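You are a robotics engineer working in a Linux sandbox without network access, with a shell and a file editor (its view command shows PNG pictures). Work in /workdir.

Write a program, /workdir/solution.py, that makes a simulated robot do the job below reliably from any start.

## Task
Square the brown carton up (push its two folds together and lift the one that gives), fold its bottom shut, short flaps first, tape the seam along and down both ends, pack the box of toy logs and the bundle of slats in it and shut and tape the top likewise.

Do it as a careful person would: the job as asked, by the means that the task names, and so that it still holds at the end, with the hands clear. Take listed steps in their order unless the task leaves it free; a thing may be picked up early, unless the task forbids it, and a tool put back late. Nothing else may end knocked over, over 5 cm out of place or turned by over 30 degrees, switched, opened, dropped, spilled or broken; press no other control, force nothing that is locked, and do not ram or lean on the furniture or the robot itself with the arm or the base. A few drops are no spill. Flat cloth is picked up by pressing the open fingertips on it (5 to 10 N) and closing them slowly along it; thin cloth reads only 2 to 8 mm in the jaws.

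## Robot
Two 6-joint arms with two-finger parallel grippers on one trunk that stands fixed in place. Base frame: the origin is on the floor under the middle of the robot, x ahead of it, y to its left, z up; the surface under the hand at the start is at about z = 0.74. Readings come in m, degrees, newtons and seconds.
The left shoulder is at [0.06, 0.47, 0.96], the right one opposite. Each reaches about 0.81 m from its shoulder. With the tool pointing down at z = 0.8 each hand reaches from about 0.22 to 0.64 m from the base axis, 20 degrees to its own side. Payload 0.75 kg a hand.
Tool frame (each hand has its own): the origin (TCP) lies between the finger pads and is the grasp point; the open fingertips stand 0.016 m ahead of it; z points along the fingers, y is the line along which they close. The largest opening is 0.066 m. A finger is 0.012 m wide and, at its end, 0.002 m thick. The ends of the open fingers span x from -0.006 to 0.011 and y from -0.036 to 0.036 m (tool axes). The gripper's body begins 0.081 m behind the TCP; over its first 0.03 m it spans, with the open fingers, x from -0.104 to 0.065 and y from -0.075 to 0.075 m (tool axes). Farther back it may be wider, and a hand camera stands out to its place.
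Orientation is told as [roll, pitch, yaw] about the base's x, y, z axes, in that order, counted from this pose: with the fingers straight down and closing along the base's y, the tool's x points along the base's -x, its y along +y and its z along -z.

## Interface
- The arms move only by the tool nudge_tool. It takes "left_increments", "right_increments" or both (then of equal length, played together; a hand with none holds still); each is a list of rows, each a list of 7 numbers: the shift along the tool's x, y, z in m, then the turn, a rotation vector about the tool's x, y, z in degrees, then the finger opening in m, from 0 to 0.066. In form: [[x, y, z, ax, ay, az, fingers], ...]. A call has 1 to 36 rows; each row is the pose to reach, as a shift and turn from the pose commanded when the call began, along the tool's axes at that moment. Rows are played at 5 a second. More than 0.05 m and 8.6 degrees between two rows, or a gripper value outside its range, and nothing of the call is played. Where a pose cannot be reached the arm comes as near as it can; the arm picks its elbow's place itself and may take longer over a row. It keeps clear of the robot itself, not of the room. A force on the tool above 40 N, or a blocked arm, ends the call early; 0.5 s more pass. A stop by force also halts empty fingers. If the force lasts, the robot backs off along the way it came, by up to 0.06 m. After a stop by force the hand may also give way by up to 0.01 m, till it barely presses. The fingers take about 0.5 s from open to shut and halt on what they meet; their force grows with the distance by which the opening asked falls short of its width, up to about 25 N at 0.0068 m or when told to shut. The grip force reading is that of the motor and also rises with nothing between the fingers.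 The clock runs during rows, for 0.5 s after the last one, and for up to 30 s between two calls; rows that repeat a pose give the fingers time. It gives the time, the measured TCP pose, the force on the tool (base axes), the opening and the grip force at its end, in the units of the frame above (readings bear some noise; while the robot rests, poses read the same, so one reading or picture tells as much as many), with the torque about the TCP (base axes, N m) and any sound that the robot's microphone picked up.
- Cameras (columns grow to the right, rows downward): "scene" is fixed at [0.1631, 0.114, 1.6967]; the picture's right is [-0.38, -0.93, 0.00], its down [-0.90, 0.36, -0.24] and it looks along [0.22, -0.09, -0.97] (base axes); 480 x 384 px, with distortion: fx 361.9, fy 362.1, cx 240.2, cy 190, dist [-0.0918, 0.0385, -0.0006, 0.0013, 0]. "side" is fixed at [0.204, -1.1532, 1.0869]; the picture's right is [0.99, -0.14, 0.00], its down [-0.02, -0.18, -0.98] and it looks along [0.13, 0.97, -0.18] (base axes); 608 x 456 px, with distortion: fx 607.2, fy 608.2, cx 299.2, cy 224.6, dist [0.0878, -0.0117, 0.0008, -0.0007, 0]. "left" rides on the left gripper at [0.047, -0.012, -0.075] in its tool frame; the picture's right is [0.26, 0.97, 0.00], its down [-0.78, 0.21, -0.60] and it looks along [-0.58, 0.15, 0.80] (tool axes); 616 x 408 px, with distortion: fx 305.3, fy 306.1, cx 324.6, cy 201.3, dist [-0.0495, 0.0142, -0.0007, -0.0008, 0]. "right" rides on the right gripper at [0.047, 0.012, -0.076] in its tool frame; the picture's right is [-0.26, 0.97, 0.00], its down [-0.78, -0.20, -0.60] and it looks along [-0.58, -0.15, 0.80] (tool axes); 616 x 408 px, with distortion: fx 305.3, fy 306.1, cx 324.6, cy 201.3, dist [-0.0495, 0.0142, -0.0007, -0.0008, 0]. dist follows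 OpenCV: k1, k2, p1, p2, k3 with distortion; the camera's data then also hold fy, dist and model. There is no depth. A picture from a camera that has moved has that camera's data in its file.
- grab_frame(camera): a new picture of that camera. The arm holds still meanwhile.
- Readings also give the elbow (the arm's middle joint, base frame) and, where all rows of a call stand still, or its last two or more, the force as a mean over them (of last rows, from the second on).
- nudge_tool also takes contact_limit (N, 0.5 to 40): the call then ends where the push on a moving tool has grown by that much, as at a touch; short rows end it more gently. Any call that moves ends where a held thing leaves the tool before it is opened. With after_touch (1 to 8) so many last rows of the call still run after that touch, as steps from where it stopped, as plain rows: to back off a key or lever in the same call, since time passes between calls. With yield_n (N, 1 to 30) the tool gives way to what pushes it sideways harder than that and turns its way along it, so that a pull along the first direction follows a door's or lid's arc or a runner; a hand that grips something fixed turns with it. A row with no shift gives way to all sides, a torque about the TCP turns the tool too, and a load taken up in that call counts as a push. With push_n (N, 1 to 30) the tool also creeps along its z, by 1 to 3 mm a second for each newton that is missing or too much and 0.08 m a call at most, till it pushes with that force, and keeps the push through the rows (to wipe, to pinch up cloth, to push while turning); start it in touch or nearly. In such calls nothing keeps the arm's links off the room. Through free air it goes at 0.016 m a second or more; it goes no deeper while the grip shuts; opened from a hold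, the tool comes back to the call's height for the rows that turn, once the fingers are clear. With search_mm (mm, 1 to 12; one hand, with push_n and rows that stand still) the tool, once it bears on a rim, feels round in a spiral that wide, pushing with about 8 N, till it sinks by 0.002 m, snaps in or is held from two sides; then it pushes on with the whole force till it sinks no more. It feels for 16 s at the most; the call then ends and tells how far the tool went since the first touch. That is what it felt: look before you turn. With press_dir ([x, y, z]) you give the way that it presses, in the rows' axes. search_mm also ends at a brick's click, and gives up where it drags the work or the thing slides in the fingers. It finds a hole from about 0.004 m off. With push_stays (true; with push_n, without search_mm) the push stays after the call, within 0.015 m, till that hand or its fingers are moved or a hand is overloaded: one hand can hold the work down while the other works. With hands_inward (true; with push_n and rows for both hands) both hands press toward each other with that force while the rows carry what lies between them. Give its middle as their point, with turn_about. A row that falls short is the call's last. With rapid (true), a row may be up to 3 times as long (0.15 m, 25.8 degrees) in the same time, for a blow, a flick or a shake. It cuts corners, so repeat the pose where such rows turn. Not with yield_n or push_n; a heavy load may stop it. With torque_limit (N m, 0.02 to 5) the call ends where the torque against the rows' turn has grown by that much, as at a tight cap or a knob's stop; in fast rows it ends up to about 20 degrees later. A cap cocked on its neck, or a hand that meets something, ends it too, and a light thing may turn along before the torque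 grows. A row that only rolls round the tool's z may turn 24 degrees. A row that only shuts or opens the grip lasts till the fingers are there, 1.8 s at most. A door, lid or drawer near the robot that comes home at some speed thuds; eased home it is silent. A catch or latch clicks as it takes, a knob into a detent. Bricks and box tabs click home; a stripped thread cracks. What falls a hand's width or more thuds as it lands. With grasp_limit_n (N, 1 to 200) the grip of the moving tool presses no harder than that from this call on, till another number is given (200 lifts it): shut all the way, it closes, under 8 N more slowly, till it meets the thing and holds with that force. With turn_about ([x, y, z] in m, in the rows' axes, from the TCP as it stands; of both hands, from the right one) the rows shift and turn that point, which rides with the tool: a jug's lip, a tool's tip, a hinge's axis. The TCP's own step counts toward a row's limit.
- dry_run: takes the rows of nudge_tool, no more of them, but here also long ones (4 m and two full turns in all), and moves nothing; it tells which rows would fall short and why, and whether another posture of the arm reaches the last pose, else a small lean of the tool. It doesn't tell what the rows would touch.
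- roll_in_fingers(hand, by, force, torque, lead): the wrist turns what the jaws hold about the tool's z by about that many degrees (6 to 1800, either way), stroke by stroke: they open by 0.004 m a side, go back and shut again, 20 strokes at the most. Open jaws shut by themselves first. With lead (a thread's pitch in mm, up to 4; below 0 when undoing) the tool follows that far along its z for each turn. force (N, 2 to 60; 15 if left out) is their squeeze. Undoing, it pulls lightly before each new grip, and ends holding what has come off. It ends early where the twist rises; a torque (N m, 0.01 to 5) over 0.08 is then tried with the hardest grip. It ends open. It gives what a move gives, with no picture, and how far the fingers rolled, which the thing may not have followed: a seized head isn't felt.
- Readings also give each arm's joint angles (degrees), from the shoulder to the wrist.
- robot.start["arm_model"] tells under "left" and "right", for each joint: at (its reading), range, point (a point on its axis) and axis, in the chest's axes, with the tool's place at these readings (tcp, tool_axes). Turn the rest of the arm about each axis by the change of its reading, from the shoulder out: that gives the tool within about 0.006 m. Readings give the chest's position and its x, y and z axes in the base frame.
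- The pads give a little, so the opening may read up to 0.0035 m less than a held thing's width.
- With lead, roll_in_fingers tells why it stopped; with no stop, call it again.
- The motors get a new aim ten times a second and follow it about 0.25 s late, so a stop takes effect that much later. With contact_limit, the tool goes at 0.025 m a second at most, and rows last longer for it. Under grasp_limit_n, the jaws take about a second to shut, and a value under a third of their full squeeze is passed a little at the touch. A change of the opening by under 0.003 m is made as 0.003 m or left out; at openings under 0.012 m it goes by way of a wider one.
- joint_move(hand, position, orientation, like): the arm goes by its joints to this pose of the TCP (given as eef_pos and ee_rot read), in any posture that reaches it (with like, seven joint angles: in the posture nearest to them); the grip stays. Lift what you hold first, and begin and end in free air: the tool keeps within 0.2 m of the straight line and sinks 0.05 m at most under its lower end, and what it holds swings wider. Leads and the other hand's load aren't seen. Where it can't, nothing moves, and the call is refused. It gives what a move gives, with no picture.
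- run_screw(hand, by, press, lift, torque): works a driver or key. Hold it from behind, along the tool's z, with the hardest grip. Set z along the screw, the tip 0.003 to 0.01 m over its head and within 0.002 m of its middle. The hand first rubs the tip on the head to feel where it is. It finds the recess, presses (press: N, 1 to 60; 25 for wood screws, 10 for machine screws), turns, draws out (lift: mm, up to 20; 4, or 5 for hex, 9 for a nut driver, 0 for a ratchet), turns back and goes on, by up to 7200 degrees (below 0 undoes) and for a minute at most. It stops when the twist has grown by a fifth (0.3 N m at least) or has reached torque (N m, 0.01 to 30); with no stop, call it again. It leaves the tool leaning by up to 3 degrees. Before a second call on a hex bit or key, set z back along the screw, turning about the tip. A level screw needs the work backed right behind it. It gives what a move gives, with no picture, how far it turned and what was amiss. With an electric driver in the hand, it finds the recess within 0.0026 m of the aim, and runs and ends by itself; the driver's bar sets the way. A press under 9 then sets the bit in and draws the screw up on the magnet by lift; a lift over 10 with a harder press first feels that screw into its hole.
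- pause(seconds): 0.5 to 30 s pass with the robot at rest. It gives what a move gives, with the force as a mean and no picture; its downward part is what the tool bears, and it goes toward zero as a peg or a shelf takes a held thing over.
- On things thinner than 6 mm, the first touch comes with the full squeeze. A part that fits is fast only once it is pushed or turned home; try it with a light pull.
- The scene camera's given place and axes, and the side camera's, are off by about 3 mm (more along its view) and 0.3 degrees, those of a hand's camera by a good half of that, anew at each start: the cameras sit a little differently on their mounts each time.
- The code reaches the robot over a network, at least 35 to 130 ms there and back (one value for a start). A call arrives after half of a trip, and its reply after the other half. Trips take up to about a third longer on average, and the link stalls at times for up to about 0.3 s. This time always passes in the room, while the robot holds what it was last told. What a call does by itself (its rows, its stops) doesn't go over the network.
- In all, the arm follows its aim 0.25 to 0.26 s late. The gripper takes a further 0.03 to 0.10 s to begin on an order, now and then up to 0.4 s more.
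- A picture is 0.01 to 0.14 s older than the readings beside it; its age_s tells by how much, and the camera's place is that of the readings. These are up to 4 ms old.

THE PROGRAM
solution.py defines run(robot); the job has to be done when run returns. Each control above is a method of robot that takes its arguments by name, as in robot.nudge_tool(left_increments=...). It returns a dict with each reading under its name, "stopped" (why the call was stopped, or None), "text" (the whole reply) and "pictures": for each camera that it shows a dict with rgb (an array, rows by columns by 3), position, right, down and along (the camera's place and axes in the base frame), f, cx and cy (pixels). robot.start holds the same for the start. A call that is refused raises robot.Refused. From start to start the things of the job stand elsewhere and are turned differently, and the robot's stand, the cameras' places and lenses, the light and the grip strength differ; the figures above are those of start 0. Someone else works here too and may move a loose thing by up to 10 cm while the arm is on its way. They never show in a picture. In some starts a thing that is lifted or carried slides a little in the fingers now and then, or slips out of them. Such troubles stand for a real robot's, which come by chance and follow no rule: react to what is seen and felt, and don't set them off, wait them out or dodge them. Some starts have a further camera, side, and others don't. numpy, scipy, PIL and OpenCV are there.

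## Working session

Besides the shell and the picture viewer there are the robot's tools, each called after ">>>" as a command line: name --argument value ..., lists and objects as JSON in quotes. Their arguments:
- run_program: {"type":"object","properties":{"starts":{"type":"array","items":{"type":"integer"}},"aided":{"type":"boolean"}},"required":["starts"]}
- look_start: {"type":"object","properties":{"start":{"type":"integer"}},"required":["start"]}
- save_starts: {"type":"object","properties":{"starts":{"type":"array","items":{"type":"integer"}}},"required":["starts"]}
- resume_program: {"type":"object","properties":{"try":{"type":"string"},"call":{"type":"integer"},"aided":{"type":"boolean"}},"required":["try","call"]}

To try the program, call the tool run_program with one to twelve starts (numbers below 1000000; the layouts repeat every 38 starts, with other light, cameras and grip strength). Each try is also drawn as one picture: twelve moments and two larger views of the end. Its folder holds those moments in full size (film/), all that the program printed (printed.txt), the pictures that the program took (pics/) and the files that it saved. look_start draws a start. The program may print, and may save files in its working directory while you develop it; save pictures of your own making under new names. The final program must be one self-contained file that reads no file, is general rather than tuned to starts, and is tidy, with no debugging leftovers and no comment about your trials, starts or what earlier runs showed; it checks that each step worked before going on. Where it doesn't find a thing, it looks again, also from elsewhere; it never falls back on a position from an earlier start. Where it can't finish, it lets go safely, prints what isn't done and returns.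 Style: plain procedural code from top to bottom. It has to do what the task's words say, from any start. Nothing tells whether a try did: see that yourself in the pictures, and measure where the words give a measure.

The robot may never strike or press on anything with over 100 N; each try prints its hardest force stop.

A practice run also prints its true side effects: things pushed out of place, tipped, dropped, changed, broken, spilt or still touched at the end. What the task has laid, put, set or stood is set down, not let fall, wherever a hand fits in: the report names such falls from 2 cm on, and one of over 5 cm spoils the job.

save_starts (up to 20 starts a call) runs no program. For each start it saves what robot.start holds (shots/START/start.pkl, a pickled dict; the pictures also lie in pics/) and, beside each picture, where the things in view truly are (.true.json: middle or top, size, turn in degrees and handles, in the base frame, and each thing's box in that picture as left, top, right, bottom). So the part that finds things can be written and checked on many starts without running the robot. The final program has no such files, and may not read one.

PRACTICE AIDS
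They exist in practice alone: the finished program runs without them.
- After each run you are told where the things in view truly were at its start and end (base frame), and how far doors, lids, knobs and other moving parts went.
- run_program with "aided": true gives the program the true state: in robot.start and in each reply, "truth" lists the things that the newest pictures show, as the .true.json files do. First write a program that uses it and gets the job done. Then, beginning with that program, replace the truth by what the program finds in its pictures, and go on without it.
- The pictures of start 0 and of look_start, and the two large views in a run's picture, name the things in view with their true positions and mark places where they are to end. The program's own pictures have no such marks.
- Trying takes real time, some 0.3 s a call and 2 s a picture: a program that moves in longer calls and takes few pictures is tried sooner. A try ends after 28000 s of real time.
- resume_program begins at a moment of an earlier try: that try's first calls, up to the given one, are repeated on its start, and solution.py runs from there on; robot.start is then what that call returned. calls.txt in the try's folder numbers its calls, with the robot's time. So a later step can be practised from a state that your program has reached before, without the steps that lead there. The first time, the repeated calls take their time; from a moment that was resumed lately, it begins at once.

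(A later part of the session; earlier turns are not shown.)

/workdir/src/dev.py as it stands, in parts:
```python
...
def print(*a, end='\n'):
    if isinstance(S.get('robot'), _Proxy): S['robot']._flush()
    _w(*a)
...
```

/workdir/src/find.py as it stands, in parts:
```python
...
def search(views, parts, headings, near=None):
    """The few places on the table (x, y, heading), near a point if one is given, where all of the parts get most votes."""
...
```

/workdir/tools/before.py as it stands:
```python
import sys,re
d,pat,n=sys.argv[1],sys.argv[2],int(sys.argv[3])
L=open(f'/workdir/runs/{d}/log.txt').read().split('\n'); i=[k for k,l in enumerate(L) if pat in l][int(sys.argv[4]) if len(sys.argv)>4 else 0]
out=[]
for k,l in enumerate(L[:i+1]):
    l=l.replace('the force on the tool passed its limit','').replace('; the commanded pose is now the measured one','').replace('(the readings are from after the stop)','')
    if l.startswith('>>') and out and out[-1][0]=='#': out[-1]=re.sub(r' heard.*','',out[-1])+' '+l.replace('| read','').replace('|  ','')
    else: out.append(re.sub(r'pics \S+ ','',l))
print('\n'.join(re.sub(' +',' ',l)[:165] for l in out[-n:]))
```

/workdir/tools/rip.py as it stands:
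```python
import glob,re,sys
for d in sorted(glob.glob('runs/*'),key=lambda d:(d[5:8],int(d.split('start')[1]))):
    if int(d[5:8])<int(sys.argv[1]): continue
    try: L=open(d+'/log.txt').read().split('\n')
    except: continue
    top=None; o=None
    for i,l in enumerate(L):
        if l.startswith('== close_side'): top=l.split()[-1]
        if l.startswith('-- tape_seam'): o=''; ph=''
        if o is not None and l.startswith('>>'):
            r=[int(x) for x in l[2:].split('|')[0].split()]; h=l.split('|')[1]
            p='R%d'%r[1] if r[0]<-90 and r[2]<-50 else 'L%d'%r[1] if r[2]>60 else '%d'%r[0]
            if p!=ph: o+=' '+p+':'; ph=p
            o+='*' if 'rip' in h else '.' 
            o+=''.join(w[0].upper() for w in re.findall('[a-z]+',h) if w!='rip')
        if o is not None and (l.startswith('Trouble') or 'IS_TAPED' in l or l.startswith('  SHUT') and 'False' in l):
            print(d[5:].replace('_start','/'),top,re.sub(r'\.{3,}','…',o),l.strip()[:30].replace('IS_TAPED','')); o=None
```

```bash
cd /workdir; python3 tools/rip.py 100 | cut -c1-170; python3 tools/le2.py 103
```

```text
102/21 162  R-38:. R-37:…*. R-21:.*. R-2:.*. -112:. -101:* -70:* -5:* 97:* L-8:. L-5:…*. L-21:..*. L-35:…*. 101:.S 140:.  True
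102/21 92  R-38:. R-37:…*. R-21:..*. R-2:.*. -112:. -101:* -70:* -5:* 97:* L-8:. L-5:…*. L-21:.*. L-35:…*. 102:.S 140:.  True
102/22 162  R-38:. R-37:..*. R-21:.*. R-2:.*. -112:. -101:. -70:. Trouble: the roller has got st
102/22 162  R-38:. R-37:..*. R-21:.*. R-2:.*. -112:. -101:* -70:. Trouble: the roller has got st
102/22 162  R-38:. R-37:..*. R-21:.*. R-2:.*. -112:. -101:* -70:* -5:* 97:* L-8:. L-5:…*. L-21:.*. L-35:..*. 107:.S 140:.  True
102/22 92  R-38:. R-37:…*. R-21:..*. R-2:.*. -112:. -101:* -70:* -5:* 97:* L-8:. L-5:…*. L-21:.*. L-35:…*. 107:.S 140:.  True
102/23 162  R-38:. R-37:..*. R-21:.*. R-2:.*. -112:. -101:* -70:* -5:* 97:* L-8:. L-5:…*. L-21:.*. L-35:… 101:.S 140:.  True
102/24 162  R-38:. R-37:…*. R-21:.*. R-2:.*. -112:. -101:* -70:* -5:* 97:* L-8:. L-5:…*. L-21:.*. L-35:…*. 99:.S 140:.  True
102/25 162  R-38:. R-37:..*. R-21:.*. R-2:.*. -112:. -101:* -70:* -5:* 97:* L-8:. L-5:…*. L-21:.*. L-35:..*. 103:.S 140:.  True
102/26 162  R-38:. R-37:.*. R-21:.*. R-2:.*. -112:. -101:* -70:* -5:* 97:* L-8:. L-5:…*. L-21:.*. L-35:… 100:.S 140:.  True
102/26 92  R-38:. R-37:.*. R-21:..*. R-2:.*. -112:. -101:* -70:* -5:* 97:* L-8:. L-5:…*. L-21:.*. L-35:..*. 107:.S 140:.  True
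102/27 162  Trouble: stopped in row 17 (ri
102/28 162  R-38:. R-37:..*. R-21:.*. R-2:.*. -112:. -101:* -70:* -5:* 97:* L-8:. L-5:… L-21:**. L-35:… 101:.S 140:.  True
102/28 92  R-38:. R-37:…*. R-21:..*. R-2:.*. -112:. -101:* -70:* -5:* 97:* L-8:. L-5:… L-21:.*. L-35:… 107:.S 140:.  True
102/29 162  R-38:. R-37:..*. R-21:..*. R-2:.*. -112:. -101:* -70:* -5:* 97:* L-8:. L-5:…*. L-21:.*. L-35:…*. 102:.S 140:.  True
102/29 92  R-38:. R-37:.*. R-21:.*. R-2:.*. -112:. -101:* -70:* -5:* 97:* L-8:. L-5:…*. L-21:..*. L-35:…*. 105:.S 140:.  True
102/30 162  R-38:. R-37:.*. R-21:.*. R-2:.*. -112:. -101:* -70:* -5:* 97:* L-8:. L-5:…*. L-21:.*. L-35:… 104:.S 140:.  True
102/30 92  R-38:. R-37:..*. R-21:.*. R-2:.*. -112:. -101:* -70:* -5:* 97:* L-8:. L-5:…*. L-21:.*. L-35:…*. 109:.S 140:.  True
102/31 162  R-38:. R-37:.*. R-21:.*. R-2:.*. -112:. -101:* -70:* -5:* 97:* L-8:. L-5:..*. L-21:.*. L-35:.*. 117:. 140:.  True
102/31 92  R-38:. R-37:…*. R-21:.*. R-2:.*. -112:. -101:* -70:* -5:* 97:* L-8:. L-5:…*. L-21:..*. L-35:…*. 112:.S 140:.  True
102/33 162  R-38:. R-37:…*. R-21:.*. R-2:.*. -112:. -101:* -70:* -5:* 97:* L-8:. L-5:…*. L-21:.*. L-35:… 101:.S 140:.  True
102/33 92  R-38:. R-37:..*. R-21:.*. R-2:.*. -112:. -101:* -70:* -5:* 97:* L-8:. L-5:…*. L-21:.*. L-35:…*. 108:.S 140:.  True
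103/24 162  R-38:. R-37:…*. R-21:.*. R-2:.*. -112:. -101:* -70:* -5:* 97:* L-8:. L-5:…*. L-21:..*. L-35:…*. 98:.S 140:.  True
103/24 92  R-38:. R-37:…*. R-21:.*S. R-2:.*. -112:. -101:* -70:* -5:* 97:* L-8:. L-5:…*. L-21:…*. L-35:…*. 101:.S 140:.  True
103/25 162  R-38:. R-37:… R-21:.*. R-2:.*. -112:. -101:* -70:* -5:* 97:* L-8:. L-5:…*. L-21:.*. L-35:… 108:.S 140:.  True
103/25 92  R-38:. R-37:…*. R-21:..*. R-2:.*. -112:. -101:* -70:* -5:* 97:* L-8:. L-5:…*. L-21:..*. L-35:..*. 106:.S 140:.  True
103/34 162  R-38:. R-37:…*. R-21:.*. R-2:.*. -112:. -101:* -70:* -5:* 97:* L-8:. L-5:…*. L-21:..*. L-35:…*. 108:.S 140:.  True
103/34 92  R-38:. R-37:…*. R-21:..*. R-2:.*. -112:. -101:* -70:* -5:* 97:* L-8:. L-5:…*. L-21:..*. L-35:..*. 110:.S 140:. Trouble: stopped in row 3 (rig
103/35 162  R-38:. R-37:.*. R-21:.*. R-2:.*. -112:. -101:* -70:* -5:* 97:* L-8:. L-5:.*. L-21:.*. L-35:…*. 107:. 140:.  True
103/35 92  R-38:. R-37:.*S. R-21:.*S. R-2:.*. -112:. -101:* -70:* -5:* 97:* L-8:. L-5:…*. L-21:.*. L-35:..*. 114:.S 140:.  True
103/36 162  R-38:. R-37:…*. R-21:… R-2:.*. -112:. -101:* -70:* -5:* 97:* L-8:. L-5:… L-21:… L-35:… 86:.S 140:.  False
103/36 162  R-38:. R-37:…*. R-21:… R-2:.*. -112:. -101:* -70:* -5:* 97:* L-8:. L-5:… L-21:… L-35:… 93:.S 140:.  False
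103/36 162  R-38:. R-37:.*. R-21:… R-2:.*. -112:. -101:* -70:* -5:* 97:* L-8:. L-5:… L-21:*… L-35:..*. 104:.S 140:.  True
103/36 92  R-38:. R-37:…*. R-21:… R-2:.*. -112:. -101:* -70:* -5:* 97:* L-8:. L-5:…*. L-21:.*. L-35:…*. 102:.S 140:.  True
103/37 162  R-38:. R-37:..*. R-21:.*. R-2:.*. -112:. -101:* -70:* -5:* 97:* L-8:. L-5:…*. L-21:.*. L-35:…*. 104:.S 140:.  True
103/37 92  R-38:. R-37:…*S. R-21:.*S. R-2:… -112:. -101:* -94:* -70:* -5:. Trouble: no tape is coming off
103/37 92  R-38:. R-37:… R-21:… R-2:… -112:. -101:. -94:. -87:. -80:* Trouble: the roller finds no h
103/47 162  R-38:. R-37:…*. R-21:.*. R-2:.*. -112:. -101:* -70:* -5:* 97:* L-8:. L-5:…*. L-21:.*. L-35:… 107:.S 140:.  True
103/47 92  R-38:. R-37:…*. R-21:.*. R-2:.*. -112:. -101:* -70:* -5:* 97:* L-8:. L-5:… L-21:… L-35:… 98:* 140:.S  False
103/47 92  R-38:. R-37:…*. R-21:..*. R-2:..*. -112:. -101:* -70:* -5:* 97:* L-8:. L-5:… L-21:.*. L-35:…*. 107:.S 140:.  True
103/48 162  R-38:. R-37:…*. R-21:.*. R-2:.*. -112:. -101:* -70:. Trouble: the roller has got st
103/48 162  R-38:. R-37:…*. R-21:.*. R-2:.*. -112:. -101:. -94:* -70:* -5:* 97:* L-8:. L-5:… L-21:…* L-35:.*. 105:.S 140:.  True
103/48 92  R-38:. R-37:…*. R-21:..*. R-2:.*. -112:. -101:* -70:* -5:* 97:* L-8:. L-5:… L-21:… L-35:… 102:. 140:.  False
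103/48 92  R-38:. R-37:…*. R-21:..*. R-2:..*. -112:. -101:* -94:* -70:* -5:* 97:* L-8:. L-5:…* L-21:.*. L-35:… 106:.S 140:.  True
103/51 162  R-38:. R-37:..*. R-21:.*. R-2:.*. -112:. -101:* -70:* -5:* 97:* L-8:. L-5:… L-21:.. L-35:.. 86:. 140:.S  False
103/51 162  R-38:. R-37:..*. R-21:… R-2:.*. -112:. -101:* -70:* -5:* 97:* L-8:. L-5:… L-21:**. L-35:… 102:.S 140:.  True
103/51 92  R-38:. R-37:..*. R-21:.*. R-2:..*. -112:. -101:* -70:* -5:* 97:* L-8:. L-5:… L-21:**. L-35:.*. 112:.S 140:.  True
103/57 162  R-38:. R-37:..*. R-21:… R-2:.*. -112:. -101:* -70:* -5:* 97:* L-8:. L-5:…*. L-21:..*. L-35:..*. 112:.S 140:.  True
103/57 92  R-38:. R-37:..*. R-21:… R-2:.*. -112:. -101:* -70:* -5:* 97:* L-8:. L-5:…*. L-21:..*. L-35:…*. 109:.S 140:.  True
103/70 162  R-38:. R-37:..*. R-21:..*. R-2:.*. -112:. -101:* -70:* -5:* 97:* L-8:. L-5:…*. L-21:.*. L-35:.*. 106:.S 140:.  True
103/70 92  R-38:. R-37:..*. R-21:.*. R-2:.*. -112:. -101:* -70:* -5:* 97:* L-8:. L-5:…*. L-21:..*. L-35:…*. 106:.S 140:.  True
103/24 162 hold e24 F20 | / 112+4 112+6* 114+0 / 113+6 112+8* 114+0 / 111+4 110+6 109+7 108+9 106+9* 108+0 [  2  -6 -12]
103/24 92 hold e25 F19 | / 114+3 113+5* 115+0 / 114+6 112+7 111+8* 114+1 / 110+4 110+7 109+8* 110+-1 [  1  -6 -12]
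103/25 162 hold e20 F19 | / 117+3* 120+1 / 119+7* 121+0 / 119+5 118+7 117+8 116+10 116+12 118+0 [ 5 -4  6]
103/25 92 hold e20 F17 | / 115+4 115+7* 117+0 / 115+5 114+7* 117+1 / 114+5 114+7* 116+0 [ 5 -3  6]
103/34 162 hold e24 F20 | / 118+4* 121+1 / 118+5 118+7* 121+1 / 118+5 118+7 117+9 116+10* 119+1 [-3  4  2]
103/34 92 hold e25 F18 | / 120+4 119+5* 121+0 / 119+5 119+7* 120+-1 / 118+4 118+7* 120+0 [-4  5 -1]
103/35 162 hold e21 F15 | / 125+4* 127+0 / 125+5* 128+1 / 125+5 124+6 123+8 122+9 120+10 119+11 115+10* 119+2 [1 5 4]
103/35 92 hold e22 F17 | / 123+5 123+7* 126+1 / 122+4* 124+0 / 122+5 122+7* 124+0 [0 6 2]
103/36 162 hold e18 F15 | / 112+4 112+6 111+7 108+7 102+4 101+5 99+5 103+2 / 105+4 103+9 107+2 / 108+3 105+7 96+0 94+1 95+-1 [ 6  4 -4]
103/36 162 hold e18 F16 | / 111+3 109+3 109+5 108+7 106+8 101+5 99+5 101+0 / 105+4 102+8 106+2 / 109+5 104+7 104+9 101+9 101+-2 [ 7  3 -2]
103/36 162 hold e18 F15 | / 111+3 110+4 108+4 108+7 107+9 106+10 104+10 109+3 / 113+7* 111+12 110+13 115+3 / 115+3 112+7 112+9* 115+1 [ 7  3 -2]
103/36 92 hold e19 F17 | / 112+4 111+5* 115+2 / 114+8* 117+1 / 119+3 113+4 113+7 112+8 112+11 110+11* 112+0 [ 6  4 -2]
103/37 162 hold e22 F17 | / 118+4* 120+0 / 119+6* 122+1 / 119+5 119+8 118+9 116+10 115+11 112+11* 114+0 [-3  2 -3]
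103/47 162 hold e22 F18 | / 116+5* 118+0 / 118+7* 121+1 / 118+5 118+7 117+9 115+9 115+12 117+0 [ 0 -2  7]
103/47 92 hold e23 F18 | / 114+3 112+4 111+5 111+7 110+9 109+11 107+11 99+5 100+-1 / 102+8 103+-1 / 105+8 106+12 108+0 [ 2 -3  6]
103/47 92 hold e23 F18 | / 114+3 113+5 112+6 112+8 111+10 111+13 114+1 / 116+3 116+10* 118+0 / 115+4 116+8 115+9* 119+2 [ 2 -2  8]
103/48 162 hold e17 F16 | / 112+4 111+5 111+7 108+7 106+8 105+9 103+9 106+1 / 110+5 109+11 108+12 115+5* / 115+5 113+10* 115+0 [2 3 4]
103/48 92 hold e18 F14 | / 114+3 113+5 113+7 110+6 106+5 103+5 102+6 102+8 104+0 / 106+9 105+11 107+0 / 110+3 110+10 110+12 112+0 [1 2 3]
103/48 92 hold e18 F14 | / 115+4 113+5 112+6 112+8 111+10 111+13 113+0* / 116+3 115+9* 116+-1 / 115+5 114+7 115+10 114+12 115+-1 [1 0 2]
103/51 162 hold e21 F19 | / 112+4 111+5 109+5 107+6 107+9 105+9 94+0 94+-2 / / 93+-3 [4 5 2]
103/51 162 hold e20 F19 | / 113+5 112+6 108+4 107+6 107+9 107+11 106+12 109+1 / 116+8* 113+12* 115+0 / 112+4 112+7 112+9 110+10 110+12 112+0 [4 3 0]
103/51 92 hold e22 F17 | / 117+3 117+6 116+8 114+8 112+8 111+10 111+13 114+1 / 117+4* 117+11* 122+3 / 120+8* 122+0 [3 1 0]
103/57 162 hold e17 F17 | / 120+4 119+5* 122+1 / 120+6 119+7* 121+0 / 120+6 120+8* 122+0 [ 3  7 11]
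103/57 92 hold e19 F16 | / 121+3 119+3 119+5* 122+1 / 119+5 118+7* 118+-2 / 118+5 118+7 117+9* 119+0 [5 6 8]
103/70 162 hold e24 F18 | / 114+3 114+6* 116+0 / 114+5* 116+0 / 114+5* 116+0 [ 0 -1  4]
103/70 92 hold e24 F17 | / 115+4 114+6 114+8* 117+1 / 114+5 114+8* 117+1 / 113+4 114+8 114+10* 115+-1 [ 0 -2  6]
```

```bash
cd /workdir; grep -n "GRIP\|SHUT\|FIND carton" runs/103_start36/log.txt | cut -c1-260 | sed -n 1,40p; grep -n "GRIP" runs/103_start{47,48,51}/log.txt | cut -c1-240
```

```text
17:  FIND carton162 pics 23-25 [97/1/46 71/17/49 82/12/29] 1.2s -> None || logs[388 241 761 -43   0] slats[554 267 755 -27   0] gun[ 456 -315  769    0    0] leaflet[741 -30 873 -90   0]
18:  FIND carton0 pics 23-25 [95/1/0 96/0/0 96/0/0] 0.3s -> [438  41] y90 w0 f[] err[1 1] -0.1 ||
32:  FIND carton162 pics 36-38 [94/3/50 68/18/54 84/12/39] 1.2s -> None ||
33:  FIND carton0 pics 36-38 [95/0/4 96/0/5 96/0/4] 0.3s -> [386  -1] y90 w0 f[] err[2 0] 0.2 ||
61:  FIND carton162 pics 62-64 [99/0/52 99/0/43 97/0/14] 1.4s -> None || bb=0 lb=0 lw=80 | C[384 -18 812] y90
62:  FIND carton0 pics 62-64 [94/1/0 94/1/4 93/1/5] 0.3s -> [385  -6] y89 w80 f[] err[1 0] -1.3 || bb=0 lb=0 lw=80 | C[384 -18 812] y90
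80:  FIND carton162 pics 79-81 [84/4/4 94/1/2 91/2/0] 1.5s -> [ 365 -152] y135 w88 f[2 2 2] err[2 3] -0.4 || bb=0 fb=0 lb=-0 rb=0 ft=1 | C[ 362 -154  856] y135
82:  FIND carton162 pics 79-81 [84/4/4 94/1/2 91/2/0] 1.5s -> [ 365 -152] y135 w88 f[2 2 2] err[2 3] -0.4 || bb=0 fb=0 lb=-0 rb=0 ft=1 | C[ 362 -154  856] y135
83:  SHUT 0.89 81 True
111:  FIND carton162 pics 109-110 [82/0/0 92/0/3] 1.3s -> [ 360 -149] y134 w91 f[88 91 91] err[-1  4] -0.5 || bt=3 ft=-1 lw=89 | C[ 360 -153  856] y135
112:  SHUT 0.99 110 True
123:  GRIP pic 121 [ 28   2 -11] [ 0.  -0.2 -0.2] true: pry -0.9 piv -0.4 roller err [ 6  4 -4] bt=4 ft=-2 lw=88 | C[ 362 -151  856] y136 gun[ 549 -352 1064  133   90]
222:  GRIP pic 175 [ 30   1 -10] [-0.  19.7 -0.3] true: pry -0.9 piv -0.1 roller err [ 5  5 -5] ft=2 lw=88 | C[ 359 -153  856] y135 gun[ 531 -360 1120 -180   72]
234:  FIND carton162 pics 185-187 [75/2/0 93/1/3 91/0/2] 1.4s -> [ 359 -148] y136 w88 f[88 87 92] err[0 4] 0.2 || ft=1 | C[ 360 -152  856] y135 gun[ 451 -315  769    0    0]
235:  SHUT 1.02 187 True
251:  FIND carton162 pics 204-205 [67/0/1 90/0/1] 1.1s -> [ 360 -150] y135 w90 f[88 89 92] err[0 5] -0.4 || ft=2 lw=88 | C[ 360 -155  856] y135
252:  SHUT 1.03 205 True
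263:  GRIP pic 216 [ 28   2 -10] [-0.  -0.1  0. ] true: pry -0.6 piv -1.0 roller err [ 7  3 -2] bt=1 lw=88 | C[ 362 -154  856] y135 gun[ 553 -349 1065  133   91]
362:  GRIP pic 270 [ 31   0 -11] [ 0.1 20.4  0.5] true: pry -0.1 piv 0.7 roller err [ 5  3 -6] ft=2 lw=88 | C[ 361 -156  856] y135 gun[ 535 -359 1121 -177   70]
374:  FIND carton162 pics 280-282 [75/1/2 94/1/2 91/1/3] 1.3s -> [ 361 -149] y136 w90 f[91 88 91] err[0 4] 0.3 || ft=1 | C[ 361 -153  856] y136 gun[ 449 -316  769    1    0]
375:  SHUT 1.02 282 True
391:  FIND carton162 pics 299-300 [71/0/4 86/0/4] 1.1s -> [ 360 -150] y136 w89 f[50 52 90] err[-1  6] -0.1 || ft=2 lw=88 | C[ 361 -156  856] y136
392:  SHUT 1.02 300 True
403:  GRIP pic 311 [ 30   2 -11] [ 0.  -1.2 -0.4] true: pry -0.8 piv -0.5 roller err [ 7  3 -2] ft=2 lw=88 | C[ 362 -156  856] y136 gun[ 558 -346 1066  133   91]
498:  GRIP pic 363 [ 30   3 -10] [ 0. -1. -0.] true: pry -1.7 piv 0.2 roller err [ 7  6 -6] ft=1 lw=88 | C[ 364 -157  856] y137 gun[ 548 -339 1112  137   90]
510:  FIND carton162 pics 373-375 [76/1/6 94/1/1 89/1/3] 1.7s -> [ 364 -150] y138 w90 f[88 88 92] err[0 3] -0.1 || ft=1 | C[ 364 -154  856] y138 gun[ 447 -313  769   -1    0]
511:  SHUT 1.02 375 True
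528:  FIND carton162 pics 386-388 [76/1/5 93/1/1 90/0/4] 1.3s -> [ 364 -150] y138 w89 f[89 87 91] err[0 4] -0.1 || ft=1 | C[ 364 -154  856] y138
548:  FIND carton162 pics 406-408 [91/3/0 91/1/10 92/2/0] 1.5s -> [364 -89] y115 w91 f[90 92 91] || ft=1
551:  FIND carton92 pics 406-408 [93/2/0 93/1/10 93/2/0] 1.5s -> [365 -89] y115 w92 f[2 1 2] || ft=1
553:  FIND carton92 pics 406-408 [93/2/0 93/1/10 93/2/0] 1.5s -> [365 -89] y115 w92 f[2 1 2] || ft=1
564:  FIND carton92 pics 420-422 [94/1/0 92/1/7 94/2/0] 1.5s -> [362 -91] y112 w91 f[-14 -16   2] || bt=-16 ft=-16
566:  FIND carton92 pics 420-422 [94/1/0 92/1/7 94/2/0] 1.5s -> [362 -91] y112 w91 f[-14 -16   2] || bt=-16 ft=-16
582:  FIND carton92 pics 435-437 [81/1/0 86/1/7 89/2/1] 1.6s -> [360 -91] y113 w91 f[-15 -16   2] || bt=-16 ft=-16 logs[ 365 -113  768  -69    0]
585:  FIND carton92 pics 435-437 [81/1/0 86/1/7 89/2/1] 1.7s -> [360 -91] y113 w91 f[-15 -16   2] || bt=-16 ft=-16
600:  FIND carton92 pics 450-452 [82/1/0 86/1/8 89/2/0] 1.8s -> [359 -91] y113 w91 f[-14 -16   2] || bt=-16 ft=-16 slats[ 364 -112  804  -67    0]
603:  FIND carton92 pics 450-452 [82/1/0 86/1/8 89/2/0] 1.8s -> [359 -91] y113 w91 f[-14 -16   2] || bt=-16 ft=-16
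604:  SHUT 1.10 452 True
627:  FIND carton92 pics 472-474 [83/1/0 85/1/0 84/2/2] 1.8s -> [ 364 -142] y133 w92 f[-13 -15   1] err[-1  2] 0.4 || bt=-16 ft=-16 | C[ 364 -144  787] y132 logs[ 377 -160  768  -50    0] slats[ 375 -160  804  -48    0]
629:  SHUT 1.33 478 True
runs/103_start47/log.txt:122:  GRIP pic 120 [ 36   1 -15] [-0.   2.  -0.2] true: pry -0.5 piv -0.3 roller err [ 0 -2  7] bt=-1 ft=3 lw=92 | C[ 363 -154  856] y132 gun[ 555 -362 1066  137   89]
runs/103_start47/log.txt:203:  GRIP pic 165 [ 36   0 -13] [0.  4.1 0.4] true: pry -0.7 piv -0.2 roller err [0 0 4] bt=-1 ft=2 lw=92 | C[ 367 -158  856] y134 gun[ 548 -348 1104  139   88]
runs/103_start47/log.txt:373:  GRIP pic 319 [ 34   4 -15] [0.  2.8 0.1] true: pry -0.6 piv -0.4 roller err [ 2 -3  6] bt=90 ft=90 lt=90 rt=90 lw=92 | C[ 356 -152  787] y136 gun[ 552 -350  995  141   88]
runs/103_start47/log.txt:463:  GRIP pic 368 [ 36  -2 -14] [ 0.  18.1  0.3] true: pry -0.2 piv -0.5 roller err [2 0 8] bt=90 ft=90 lt=90 rt=90 lw=92 | C[ 358 -154  787] y136 logs[ 369 -166  768  -44    0] slats[ 370 -166  804  -44    0] gun[
runs/103_start47/log.txt:504:  GRIP pic 409 [ 34   4 -14] [-0.   6.4 -0.2] true: pry -0.9 piv -0.1 roller err [ 2 -2  8] bt=90 ft=90 lt=90 rt=90 lw=92 | C[ 358 -153  787] y137 gun[ 557 -349  997  152   84]
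runs/103_start47/log.txt:594:  GRIP pic 458 [ 32   2 -11] [-0.   9.  -0.2] true: pry -2.5 piv -0.5 roller err [4 4 5] bt=90 ft=90 lt=90 rt=90 lw=92 | C[ 360 -157  787] y137 logs[ 372 -168  768  -43    0] slats[ 373 -168  804  -43    0] gun[
runs/103_start48/log.txt:150:  GRIP pic 146 [ 38   2 -15] [-0.   2.6 -0.1] true: pry -0.0 piv -1.5 roller err [2 0 3] bt=-1 ft=5 lw=92 | C[ 378 -160  856] y130 gun[ 566 -376 1071  135   88]
runs/103_start48/log.txt:230:  GRIP pic 206 [ 38   1 -14] [-0.   3.5 -0.2] true: pry -0.6 piv -1.9 roller err [2 3 4] ft=2 lw=92 | C[ 378 -159  856] y130 gun[ 565 -378 1070  136   88]
runs/103_start48/log.txt:325:  GRIP pic 258 [ 39   0 -12] [-0.   6.2 -0.3] true: pry -1.3 piv -2.2 roller err [3 6 3] ft=1 lw=92 | C[ 382 -162  856] y131 gun[ 558 -361 1108  133   89]
runs/103_start48/log.txt:491:  GRIP pic 405 [ 38   2 -17] [-0.   3.2 -0.5] true: pry -0.5 piv -1.1 roller err [1 2 3] bt=90 ft=90 lt=90 rt=90 lw=92 | C[ 372 -164  787] y134 gun[ 572 -368 1001  140   88]
runs/103_start48/log.txt:589:  GRIP pic 458 [ 39   0 -15] [ 0.  18.2  0.1] true: pry 0.9 piv -0.3 roller err [ 1 -2 -1] bt=90 ft=90 lt=90 rt=90 lw=92 | C[ 372 -165  787] y134 gun[ 561 -364 1042  173   76]
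runs/103_start48/log.txt:630:  GRIP pic 499 [ 38   2 -18] [-0.   3.1 -0.5] true: pry -0.2 piv -0.7 roller err [1 0 2] bt=90 ft=90 lt=90 rt=90 lw=92 | C[ 372 -164  787] y135 gun[ 575 -370 1003  141   88]
runs/103_start48/log.txt:728:  GRIP pic 552 [ 39   1 -14] [-0.   4.2 -0.2] true: pry -1.4 piv -1.6 roller err [2 4 1] bt=90 ft=90 lt=90 rt=90 lw=92 | C[ 375 -167  788] y135 logs[ 388 -181  768  -42    0] slats[ 389 -182  804  -42    0] gun[
runs/103_start51/log.txt:125:  GRIP pic 123 [31  1 -9] [0.  0.9 0.5] true: pry -1.3 piv -1.2 roller err [4 5 2] ft=3 lw=92 | C[ 355 -156  856] y133 gun[ 544 -357 1068  133   90]
runs/103_start51/log.txt:206:  GRIP pic 168 [ 32   2 -13] [-0.  10.8 -0.1] true: pry -2.6 piv -1.3 roller err [3 6 4] bt=-1 ft=2 lw=92 | C[ 356 -158  856] y132 gun[ 526 -358 1109  156   83]
runs/103_start51/log.txt:247:  GRIP pic 209 [32  1 -9] [0.  8.5 0.1] true: pry -0.9 piv -0.5 roller err [4 3 0] bt=-1 ft=2 lw=92 | C[ 357 -160  856] y133 gun[ 541 -369 1066  151   83]
runs/103_start51/log.txt:346:  GRIP pic 263 [ 33   1 -10] [-0.   9.6 -0.1] true: pry -1.2 piv -1.0 roller err [3 3 2] bt=-1 ft=1 lw=92 | C[ 366 -162  856] y136 gun[ 537 -356 1109  134   90]
runs/103_start51/log.txt:515:  GRIP pic 413 [ 31   1 -12] [-0.   1.2 -0.1] true: pry -0.4 piv -0.4 roller err [3 1 0] bt=90 ft=90 lt=90 rt=90 lw=92 | C[ 353 -154  787] y135 gun[ 546 -353  997  136   90]
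runs/103_start51/log.txt:597:  GRIP pic 458 [ 30   2 -13] [0.  2.9 0.1] true: pry -1.5 piv -0.3 roller err [2 4 0] bt=90 ft=90 lt=90 rt=90 lw=92 | C[ 353 -156  787] y135 logs[ 362 -169  768  -46    0] gun[ 535 -344 1036  139   89]
```

```bash
cd /workdir; sed -n 123,222p runs/103_start36/log.txt | cut -c1-150; ls runs/103_start36 | head -5; ls -d runs/103*
```

```text
  GRIP pic 121 [ 28   2 -11] [ 0.  -0.2 -0.2] true: pry -0.9 piv -0.4 roller err [ 6  4 -4] bt=4 ft=-2 lw=88 | C[ 362 -151  856] y136 gun[ 549 -352 10
#122 t230 | r [607 -390 922] e[-1 -1 -1] a0.5 F[-13  3 -3] w21.8
>> -145 -38 -64 0 0 |  | read [-145   -1  -41]
#123 t232 | r [595 -377 926] e[0 0 2] a0.7 F[15 -4 -8] w21.8
>> -128 -37 -64 0 0 |  | read [-128   -2  -36]
#124 t233 | r [590 -372 926] e[-1 -1 2] a0.8 F[15 -4 -8] w21.8
>> -121 -37 -64 0 0 |  | read [-122   -2  -37]
#125 t234 | r [590 -372 926] e[1 -2 2] a0.9 F[17 -5 -8] w21.8
>> -118 -37 -64 0 0 |  | read [-121   -2  -38]
#126 t234 | r [589 -372 927] e[2 -4 3] a1.3 F[18 -7 -8] w21.8 heard: rip
>> -116 -37 -64 0 0 | rip | read [-121   -1  -38]
#127 t235 | r [592 -373 923] e[0 0 -1] a1.0 F[-13  3 -2] w21.8
>> -123 -37 -64 0 0 |  | read [-123   -1  -40]
#128 t237 | r [593 -373 943] e[1 0 2] a0.7 F[1 1 -9] w21.8
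>> -123 -21 -64 0 0 |  | read [-124    0  -21]
#129 t238 | r [589 -372 943] e[2 -3 3] a1.6 F[18 -6 -6] w21.8
>> -116 -21 -64 0 0 |  | read [-121    0  -23]
#130 t238 | r [588 -372 943] e[2 -6 3] a1.8 F[18 -8 -7] w21.8
>> -113 -21 -64 0 0 |  | read [-120    1  -23]
#131 t239 | r [587 -372 944] e[3 -7 3] a2.1 F[18 -7 -6] w21.8
>> -111 -21 -64 0 0 |  | read [-120    1  -23]
#132 t240 | r [586 -371 944] e[4 -9 4] a2.3 F[20 -8 -6] w21.9
>> -108 -21 -64 0 0 |  | read [-119    1  -22]
#133 t241 | r [585 -371 944] e[4 -10  4] a2.4 F[20 -9 -7] w22.1
>> -106 -21 -64 0 0 |  | read [-118    1  -23]
#134 t242 | r [590 -372 940] e[0 -1 -1] a0.5 F[-12  2 -3] w22.1
>> -120 -21 -64 0 0 |  | read [-121    0  -22]
#135 t243 | r [591 -372 961] e[0 -1 2] a1.0 F[3 1 -9] w22.1
>> -120 -2 -64 0 0 |  | read [-121    0   -2]
#136 t244 | r [587 -369 963] e[2 -4 3] a1.8 F[12 -5 -8] w22.1 heard: rip
>> -113 -2 -64 0 0 | rip | read [-118    1   -3]
#137 t245 | r [591 -370 960] e[1 1 0] a0.6 F[-12  3 -3] w22.1
>> -120 -2 -64 0 0 |  | read [-120    1   -2]
#138 t252 | r [537 -317 1088] e[-1 0 1] a0.3 F[10 1 -3] w21.8
>> -112 24 -30 |  | read [-111   -1   25]
#139 t257 | r [484 -268 1107] e[-1 -1 9] a1.0 F[10 2 3] w21.8 heard: rip
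>> -101 -1 -10 0 0 -3 | rip | read [-100   -1    8]
#140 t259 | r [461 -246 1106] e[-1 0 9] a1.4 F[8 2 4] w21.8 heard: rip
>> -70 -2 -10 0 0 -5 | rip | read [-68  -1   7]
#141 t262 | r [417 -200 1106] e[0 -1 9] a1.5 F[10 2 4] w21.8 heard: rip, rip
>> -5 -2 -10 0 0 -5 | rip, rip | read [-4  0  7]
#142 t268 | l [376 -81 962] e[0 0 0] a0.2 F[-9 12 -2] w0.0
#143 t270 | l [377 -84 919] e[1 -3 18] a1.7 F[2 -1 15] w0.0
#144 t275 | r [344 -129 1106] e[-1 -2 9] a1.3 F[-3 -5 -5] w21.8 heard: rip, rip, rip
>> 97 -2 -10 0 0 -6 | rip, rip, rip | read [98 -3  7]
#145 t283 | r [238  -7 1101] e[0 1 -1] a0.5 F[1 -10 -7] w21.8
#146 t290 | r [141 72 979] e[1 -1 -1] a0.9 F[4 -13 -4] w21.8
#147 t292 | r [129 81 964] e[0 0 -1] a0.8 F[4 -14 -4] w21.8
>> 130 -8 79 14 10 |  | read [131  -1 -11]
#148 t293 | r [131 79 969] e[0 0 0] a0.6 F[-4 16 -7] w21.8
>> 128 -5 79 14 10 |  | read [128  -1  -6]
#149 t294 | r [135 75 969] e[-1 0 1] a0.5 F[-4 16 -7] w21.8
>> 121 -5 79 14 10 |  | read [122  -1  -5]
#150 t294 | r [137 73 970] e[0 1 2] a0.6 F[-4 16 -8] w21.8
>> 118 -5 79 14 10 |  | read [119   0  -5]
#151 t295 | r [139 71 969] e[0 0 1] a0.6 F[-4 15 -6] w21.8
>> 116 -5 79 14 10 |  | read [117   0  -5]
#152 t296 | r [141 69 970] e[0 0 2] a0.7 F[-5 17 -7] w21.8
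>> 114 -5 79 14 10 |  | read [114  -1  -4]
#153 t297 | r [141 68 972] e[-2 1 4] a0.7 F[-6 16 -5] w21.8
>> 111 -5 79 14 10 |  | read [113   0  -2]
#154 t297 | r [142 67 973] e[-3 2 5] a0.8 F[-7 16 -5] w21.8
>> 108 -5 79 14 10 |  | read [112   1  -1]
#155 t298 | r [142 67 974] e[-4 3 6] a1.1 F[-7 17 -4] w21.8
>> 106 -5 79 14 10 |  | read [112   2  -1]
#156 t299 | r [142 66 976] e[-6 4 7] a1.4 F[-7 18 -4] w21.8
>> 104 -5 79 14 10 |  | read [111   2   0]
#157 t300 | r [144 64 977] e[-6 3 9] a1.3 F[-8 16 -3] w21.8
>> 101 -5 79 14 10 |  | read [108   2   3]
#158 t300 | r [149 61 979] e[-3 3 10] a1.2 F[-4 15 -2] w21.8
>> 98 -5 79 14 10 |  | read [102   4   6]
#159 t301 | r [149 60 979] e[-4 3 11] a1.3 F[-7 16 -2] w21.8
>> 96 -5 79 14 10 |  | read [101   4   6]
#160 t302 | r [150 58 979] e[-5 3 10] a1.4 F[-7 15 -2] w21.8
>> 94 -5 79 14 10 |  | read [99  3  7]
#161 t303 | r [148 63 973] e[-2 3 5] a1.5 F[2 -10  1] w21.8
>> 101 -5 79 14 10 |  | read [103   4   3]
#162 t304 | r [144 64 961] e[-5 3 8] a2.7 F[-3 6 5] w22.4
>> 101 -21 79 14 10 |  | read [105   5  -6]
#163 t305 | r [145 60 965] e[-10  4 13] a2.3 F[-8 16 -2] w22.4
>> 94 -21 79 14 10 |  | read [103   4  -5]
#164 t306 | r [144 65 958] e[-2 2 6] a2.3 F[3 -9 2] w22.4
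>> 105 -21 79 14 10 |  | read [107   5  -9]
#165 t308 | r [142 66 945] e[-4 3 6] a3.0 F[-1 1 4] w23.5
>> 105 -35 79 14 10 |  | read [108   4 -20]
#166 t309 | r [145 62 951] e[-7 4 12] a2.3 F[-6 15 -1] w23.6
>> 98 -35 79 14 10 |  | read [105   5 -19]
#167 t310 | r [154 59 950] e[0 3 11] a1.6 F[-2 13 -2] w23.6
>> 96 -35 79 14 10 |  | read [ 96   6 -20]
#168 t310 | r [155 57 949] e[0 2 10] a1.8 F[-4 13 -3] w23.6
>> 93 -35 79 14 10 |  | read [ 94   5 -20]
#169 t311 | r [154 59 946] e[1 3 8] a2.1 F[2 -6 2] w23.6
>> 96 -35 79 14 10 |  | read [ 95   5 -20]
#170 t319 | r [255 -22 1069] e[4 -1 15] a2.7 F[0 8 7] w25.2
#171 t320 | r [263 -34 1062] e[-1 0 1] a0.4 F[0 10 -2] w21.9 heard: snap
>> 86 -41 28 | snap | read [ 87   0 -40]
#172 t324 | r [258 -28 1163] e[0 0 2] a0.4 F[0 2 -8] w21.8
>> 140 50 15 |  | read [141   1  52]
#173 t328 | r [558 -338 1172] e[0 0 -1] a0.2 F[-11  0 -12] w21.8
  GRIP pic 175 [ 30   1 -10] [-0.  19.7 -0.3] true: pry -0.9 piv -0.1 roller err [ 5  5 -5] ft=2 lw=88 | C[ 359 -153  856] y135 gun[ 531 -360 1120 -18
calls.txt
film
film.png
log.pkl
log.txt
runs/103_start24
runs/103_start25
runs/103_start34
runs/103_start35
runs/103_start36
runs/103_start37
runs/103_start47
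runs/103_start48
runs/103_start51
runs/103_start57
runs/103_start58
runs/103_start70
```

```bash
cd /workdir; cat > tools/le3.py <<'E'
import glob,re,sys
for d in sorted(sum((glob.glob(f'/workdir/runs/{int(a):03d}*') for a in sys.argv[1:]),[])):
    T=open(d+'/log.txt').read().split('\n')
    for i,l in enumerate(T):
        if l.startswith('== close_side'): top=l.split()[-1]
        if l.startswith('>> -5 -2 -10'):
            o=f"{d.split('/')[-1][:3]}/{d.split('start')[1]} {top} z{re.search(r'read .(.*?).$',l)[1].split()[-1]} |"; ph=None
            for k in range(i,min(i+120,len(T))):
                if T[k].startswith('>>'):
                    r=[int(x) for x in T[k][2:].split('|')[0].split()]
                    if r[2]>60 and r[1]!=-8:
                        if r[1]!=ph: o+=' /'; ph=r[1]
                        rd=[int(x) for x in re.search(r'read \[(.*?)\]',T[k])[1].split()]
                        if rd[0]-r[0]>2 or 'rip' in T[k]: o+=f" {rd[0]},{rd[2]}"+('*' if 'rip' in T[k] else '')
                    elif ph: break
            print(o[:150])
E
python3 tools/le3.py 102 103
```

```text
102/21 162 z10 | / 112,-6 112,-6* / 112,-23 112,-23* / 111,-38 111,-37 110,-37 109,-37*
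102/21 92 z9 | / 111,-2 110,0 109,0* / 111,-22* / 111,-36 111,-37 110,-36*
102/22 162 z10 | / 114,-1 114,0* / 116,-23* / 116,-37 115,-36*
102/22 92 z10 | / 117,-3 115,-2 114,0* / 117,-22* / 117,-37 116,-36 115,-37*
102/23 162 z10 | / 113,-3* / 114,-22* / 114,-36 114,-36 113,-36 112,-36 110,-36 109,-36
102/24 162 z12 | / 112,-7 111,-6* / 111,-23* / 111,-38 110,-37 109,-37 107,-38*
102/25 162 z9 | / 112,-6* / 112,-24* / 112,-39 111,-38*
102/26 162 z13 | / 116,-7* / 115,-25* / 115,-38 115,-38 114,-38 112,-38 109,-38 109,-37 108,-38
102/26 92 z10 | / 117,-7 116,-7* / 116,-24* / 115,-37 115,-37*
102/28 162 z13 | / 114,-5 113,-3 112,-2 111,-1 110,1 109,2 106,5 105,6 111,-1 / 118,-17* 112,-24* / 112,-39 112,-38 112,-38 110,-39 109,-39
102/28 92 z11 | / 115,-4 113,-2 112,0 111,1 111,0 110,0 / 115,-22 115,-23* / 115,-37 115,-37 115,-37 115,-38
102/29 162 z11 | / 113,-6* / 113,-24* / 112,-39 111,-38 111,-38 110,-38 110,-38*
102/29 92 z7 | / 115,-7 115,-7* / 115,-23 114,-22* / 114,-38 114,-38 113,-38*
102/30 162 z15 | / 118,-4* / 120,-24* / 119,-37 119,-37 118,-37 116,-37 115,-36 112,-37 112,-37
102/30 92 z12 | / 120,-4 119,-3* / 120,-22* / 120,-36 120,-36 119,-36 118,-35 117,-36*
102/31 162 z16 | / 126,-7 125,-7* / 125,-24* / 125,-38*
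102/31 92 z10 | / 122,-6 122,-6* / 122,-22 122,-22* / 121,-36 121,-37 120,-36*
102/33 162 z10 | / 114,-5 113,-4* / 114,-24* / 115,-38 114,-38 113,-37 111,-38 110,-38 109,-38
102/33 92 z9 | / 117,-7* / 117,-24* / 117,-37 117,-38 116,-38*
103/24 162 z11 | / 112,-6 112,-5* / 113,-24 112,-23* / 111,-36 110,-35 109,-36 108,-35 106,-37*
103/24 92 z11 | / 114,-4 113,-2* / 114,-23 112,-23 111,-22* / 110,-37 110,-37 109,-37*
103/25 162 z13 | / 117,-4* / 119,-26* / 119,-38 118,-38 117,-37 116,-37 116,-37
103/25 92 z10 | / 115,-6 115,-7* / 115,-23 114,-23* / 114,-38 114,-38*
103/34 162 z12 | / 118,-6* / 118,-23 118,-23* / 118,-36 118,-37 117,-36 116,-37*
103/34 92 z11 | / 120,-6 119,-6* / 119,-22 119,-22* / 118,-36 118,-37*
103/35 162 z17 | / 125,-4* / 125,-23* / 125,-36 124,-36 123,-37 122,-37 120,-37 119,-37 115,-38*
103/35 92 z14 | / 123,-6 123,-7* / 122,-22* / 122,-36 122,-37*
103/36 162 z7 | / 112,-1 112,-1 111,0 108,3 102,6 101,6 99,7 / 105,-6 103,-5 / 108,-20 105,-19
103/36 162 z8 | / 111,-4 109,-1 109,-1 108,1 106,2 101,5 99,6 / 105,-6 102,-7 / 109,-19 104,-18 104,-18 101,-16
103/36 162 z8 | / 111,-4 110,-2 108,0 108,0 107,2 106,3 104,4 109,-2 / 113,-9* 111,-8 110,-8 115,-22 / 115,-37 112,-35 112,-36*
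103/36 92 z8 | / 112,-2 111,-1* / 114,-22* / 119,-34 113,-36 113,-36 112,-36 112,-36 110,-36*
103/37 162 z12 | / 118,-3* / 119,-23* / 119,-36 119,-37 118,-36 116,-36 115,-37 112,-37*
103/37 92 z7 |
103/47 162 z12 | / 116,-3* / 118,-24* / 118,-36 118,-36 117,-36 115,-36 115,-36
103/47 92 z10 | / 114,-4 112,-2 111,-1 111,0 110,0 109,1 107,4 99,6 / 102,-2 / 105,-11 106,-12
103/47 92 z11 | / 114,-3 113,-2 112,-2 112,-2 111,-1 111,-1 / 116,-21 116,-21* / 115,-36 116,-36 115,-37*
103/48 162 z10 | / 112,-1 111,0 111,1 108,3 106,6 105,7 103,8 / 110,-5 109,-4 108,-4 115,-18* / 115,-36 113,-37*
103/48 92 z9 | / 114,-1 113,0 113,1 110,4 106,6 103,7 102,7 102,7 / 106,-2 105,-2 / 110,-14 110,-15 110,-15
103/48 92 z9 | / 115,-3 113,-1 112,0 112,0 111,0 111,0 113,-4* / 116,-21 115,-22* / 115,-35 114,-36 115,-37 114,-36
103/51 162 z10 | / 112,-4 111,-2 109,0 107,1 107,2 105,3 / /
103/51 162 z10 | / 113,-5 112,-3 108,1 107,1 107,2 107,2 106,2 / 116,-24* 113,-26* / 112,-39 112,-39 112,-39 110,-40 110,-40
103/51 92 z10 | / 117,-2 117,-2 116,0 114,2 112,4 111,4 111,4 / 117,-6* 117,-6* 122,-21 / 120,-37*
103/57 162 z10 | / 120,-6 119,-6* / 120,-23 119,-23* / 120,-37 120,-37*
103/57 92 z8 | / 121,-7 119,-7 119,-7* / 119,-22 118,-23* / 118,-36 118,-37 117,-37*
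103/70 162 z14 | / 114,-6 114,-6* / 114,-23* / 114,-39*
103/70 92 z11 | / 115,-7 114,-7 114,-8* / 114,-24 114,-24* / 113,-37 114,-38 114,-38*
```

```bash
cd /workdir; python3 tools/before.py 103_start58 "Trouble with the tape gun" 8 | cut -c1-260 | head -30; echo; python3 tools/before.py 103_start34 "Trouble: stopped" 8 | cut -c1-260 | head -20; echo; for s in 24 25 35 36 47 48 51 57 70; do grep -A14 -m1 "^-- take_gun" runs/103_start$s/log.txt | grep "^#" | tail -n 6 | cut -c1-90 | grep " 7[56][0-9]\]"; done
```

```text
#124 t227 | r [537 -410 950] e[2 0 12] a1.7 F[2 0 3] w66.0
 FIND gun [92/0/0 75/9/0] -> [ 500 -423] y6 err[-10 -5] -0.7
#127 t231 | r [479 -469 1164] e[1 1 -1] a0.4 F[1 1 -6] w66.0
#128 t234 | r [478 -470 1168] e[0 0 2] a0.2 F[5 0 1] w66.0
#129 t237 | r [535 -437 950] e[2 0 12] a1.4 F[2 1 3] w66.0
#130 t238 | r [535 -437 949] e[2 0 11] a1.3 F[3 1 3] w66.0
#131 t242 | r [531 -426 763] e[0 0 0] a0.1 F[-7 0 7] w65.8 stopped in row 14 (right hand): at 40 N 
Trouble with the tape gun: stopped in row 14 (right hand): at 40 N 

-- lay_gun_down
#373 t723 | r [479 -470 1168] e[1 0 2] a0.5 F[8 0 0] w21.8
#374 t726 | r [478 -471 1166] e[0 -1 1] a0.6 F[5 -1 -4] w21.8
#375 t728 | r [400 -484 1033] e[0 1 2] a0.5 F[7 1 -2] w21.8
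#376 t732 | r [404 -473 792] e[0 -1 0] a0.3 F[-3 0 2] w21.8
#377 t734 | r [403 -474 756] e[0 -1 2] a0.4 F[-7 -1 27] w21.8
#378 t735 | r [403 -474 756] e[0 0 0] a0.2 F[-3 1 16] w61.5 stopped in row 3 (right hand): at 45 N 
Trouble: stopped in row 3 (right hand): at 45 N 

#130 t241 | r [411 -418 759] e[2 1 1] a0.7 F[-3 -1 6] w21.8
#118 t220 | r [372 -453 759] e[1 0 1] a0.3 F[-5 1 3] w21.6
#119 t217 | r [397 -447 759] e[2 0 1] a0.2 F[-4 -2 6] w22.0
#116 t215 | r [400 -331 759] e[2 -1 1] a0.7 F[-4 -4 6] w65.5
#117 t217 | r [400 -330 758] e[2 0 0] a0.4 F[-3 -2 5] w21.8
#115 t221 | r [375 -367 760] e[2 -1 2] a0.3 F[-4 -2 5] w66.0
#116 t223 | r [377 -367 759] e[4 -1 1] a0.5 F[-4 -3 4] w21.8
#140 t255 | r [460 -431 759] e[2 -2 1] a0.6 F[-7 -1 4] w21.9
#117 t218 | r [465 -439 760] e[2 0 2] a0.4 F[-5 0 3] w21.8
#120 t216 | r [379 -462 759] e[1 1 1] a0.4 F[-6 0 4] w22.4
#137 t244 | r [503 -433 759] e[0 -2 1] a0.3 F[-4 1 3] w21.6
```

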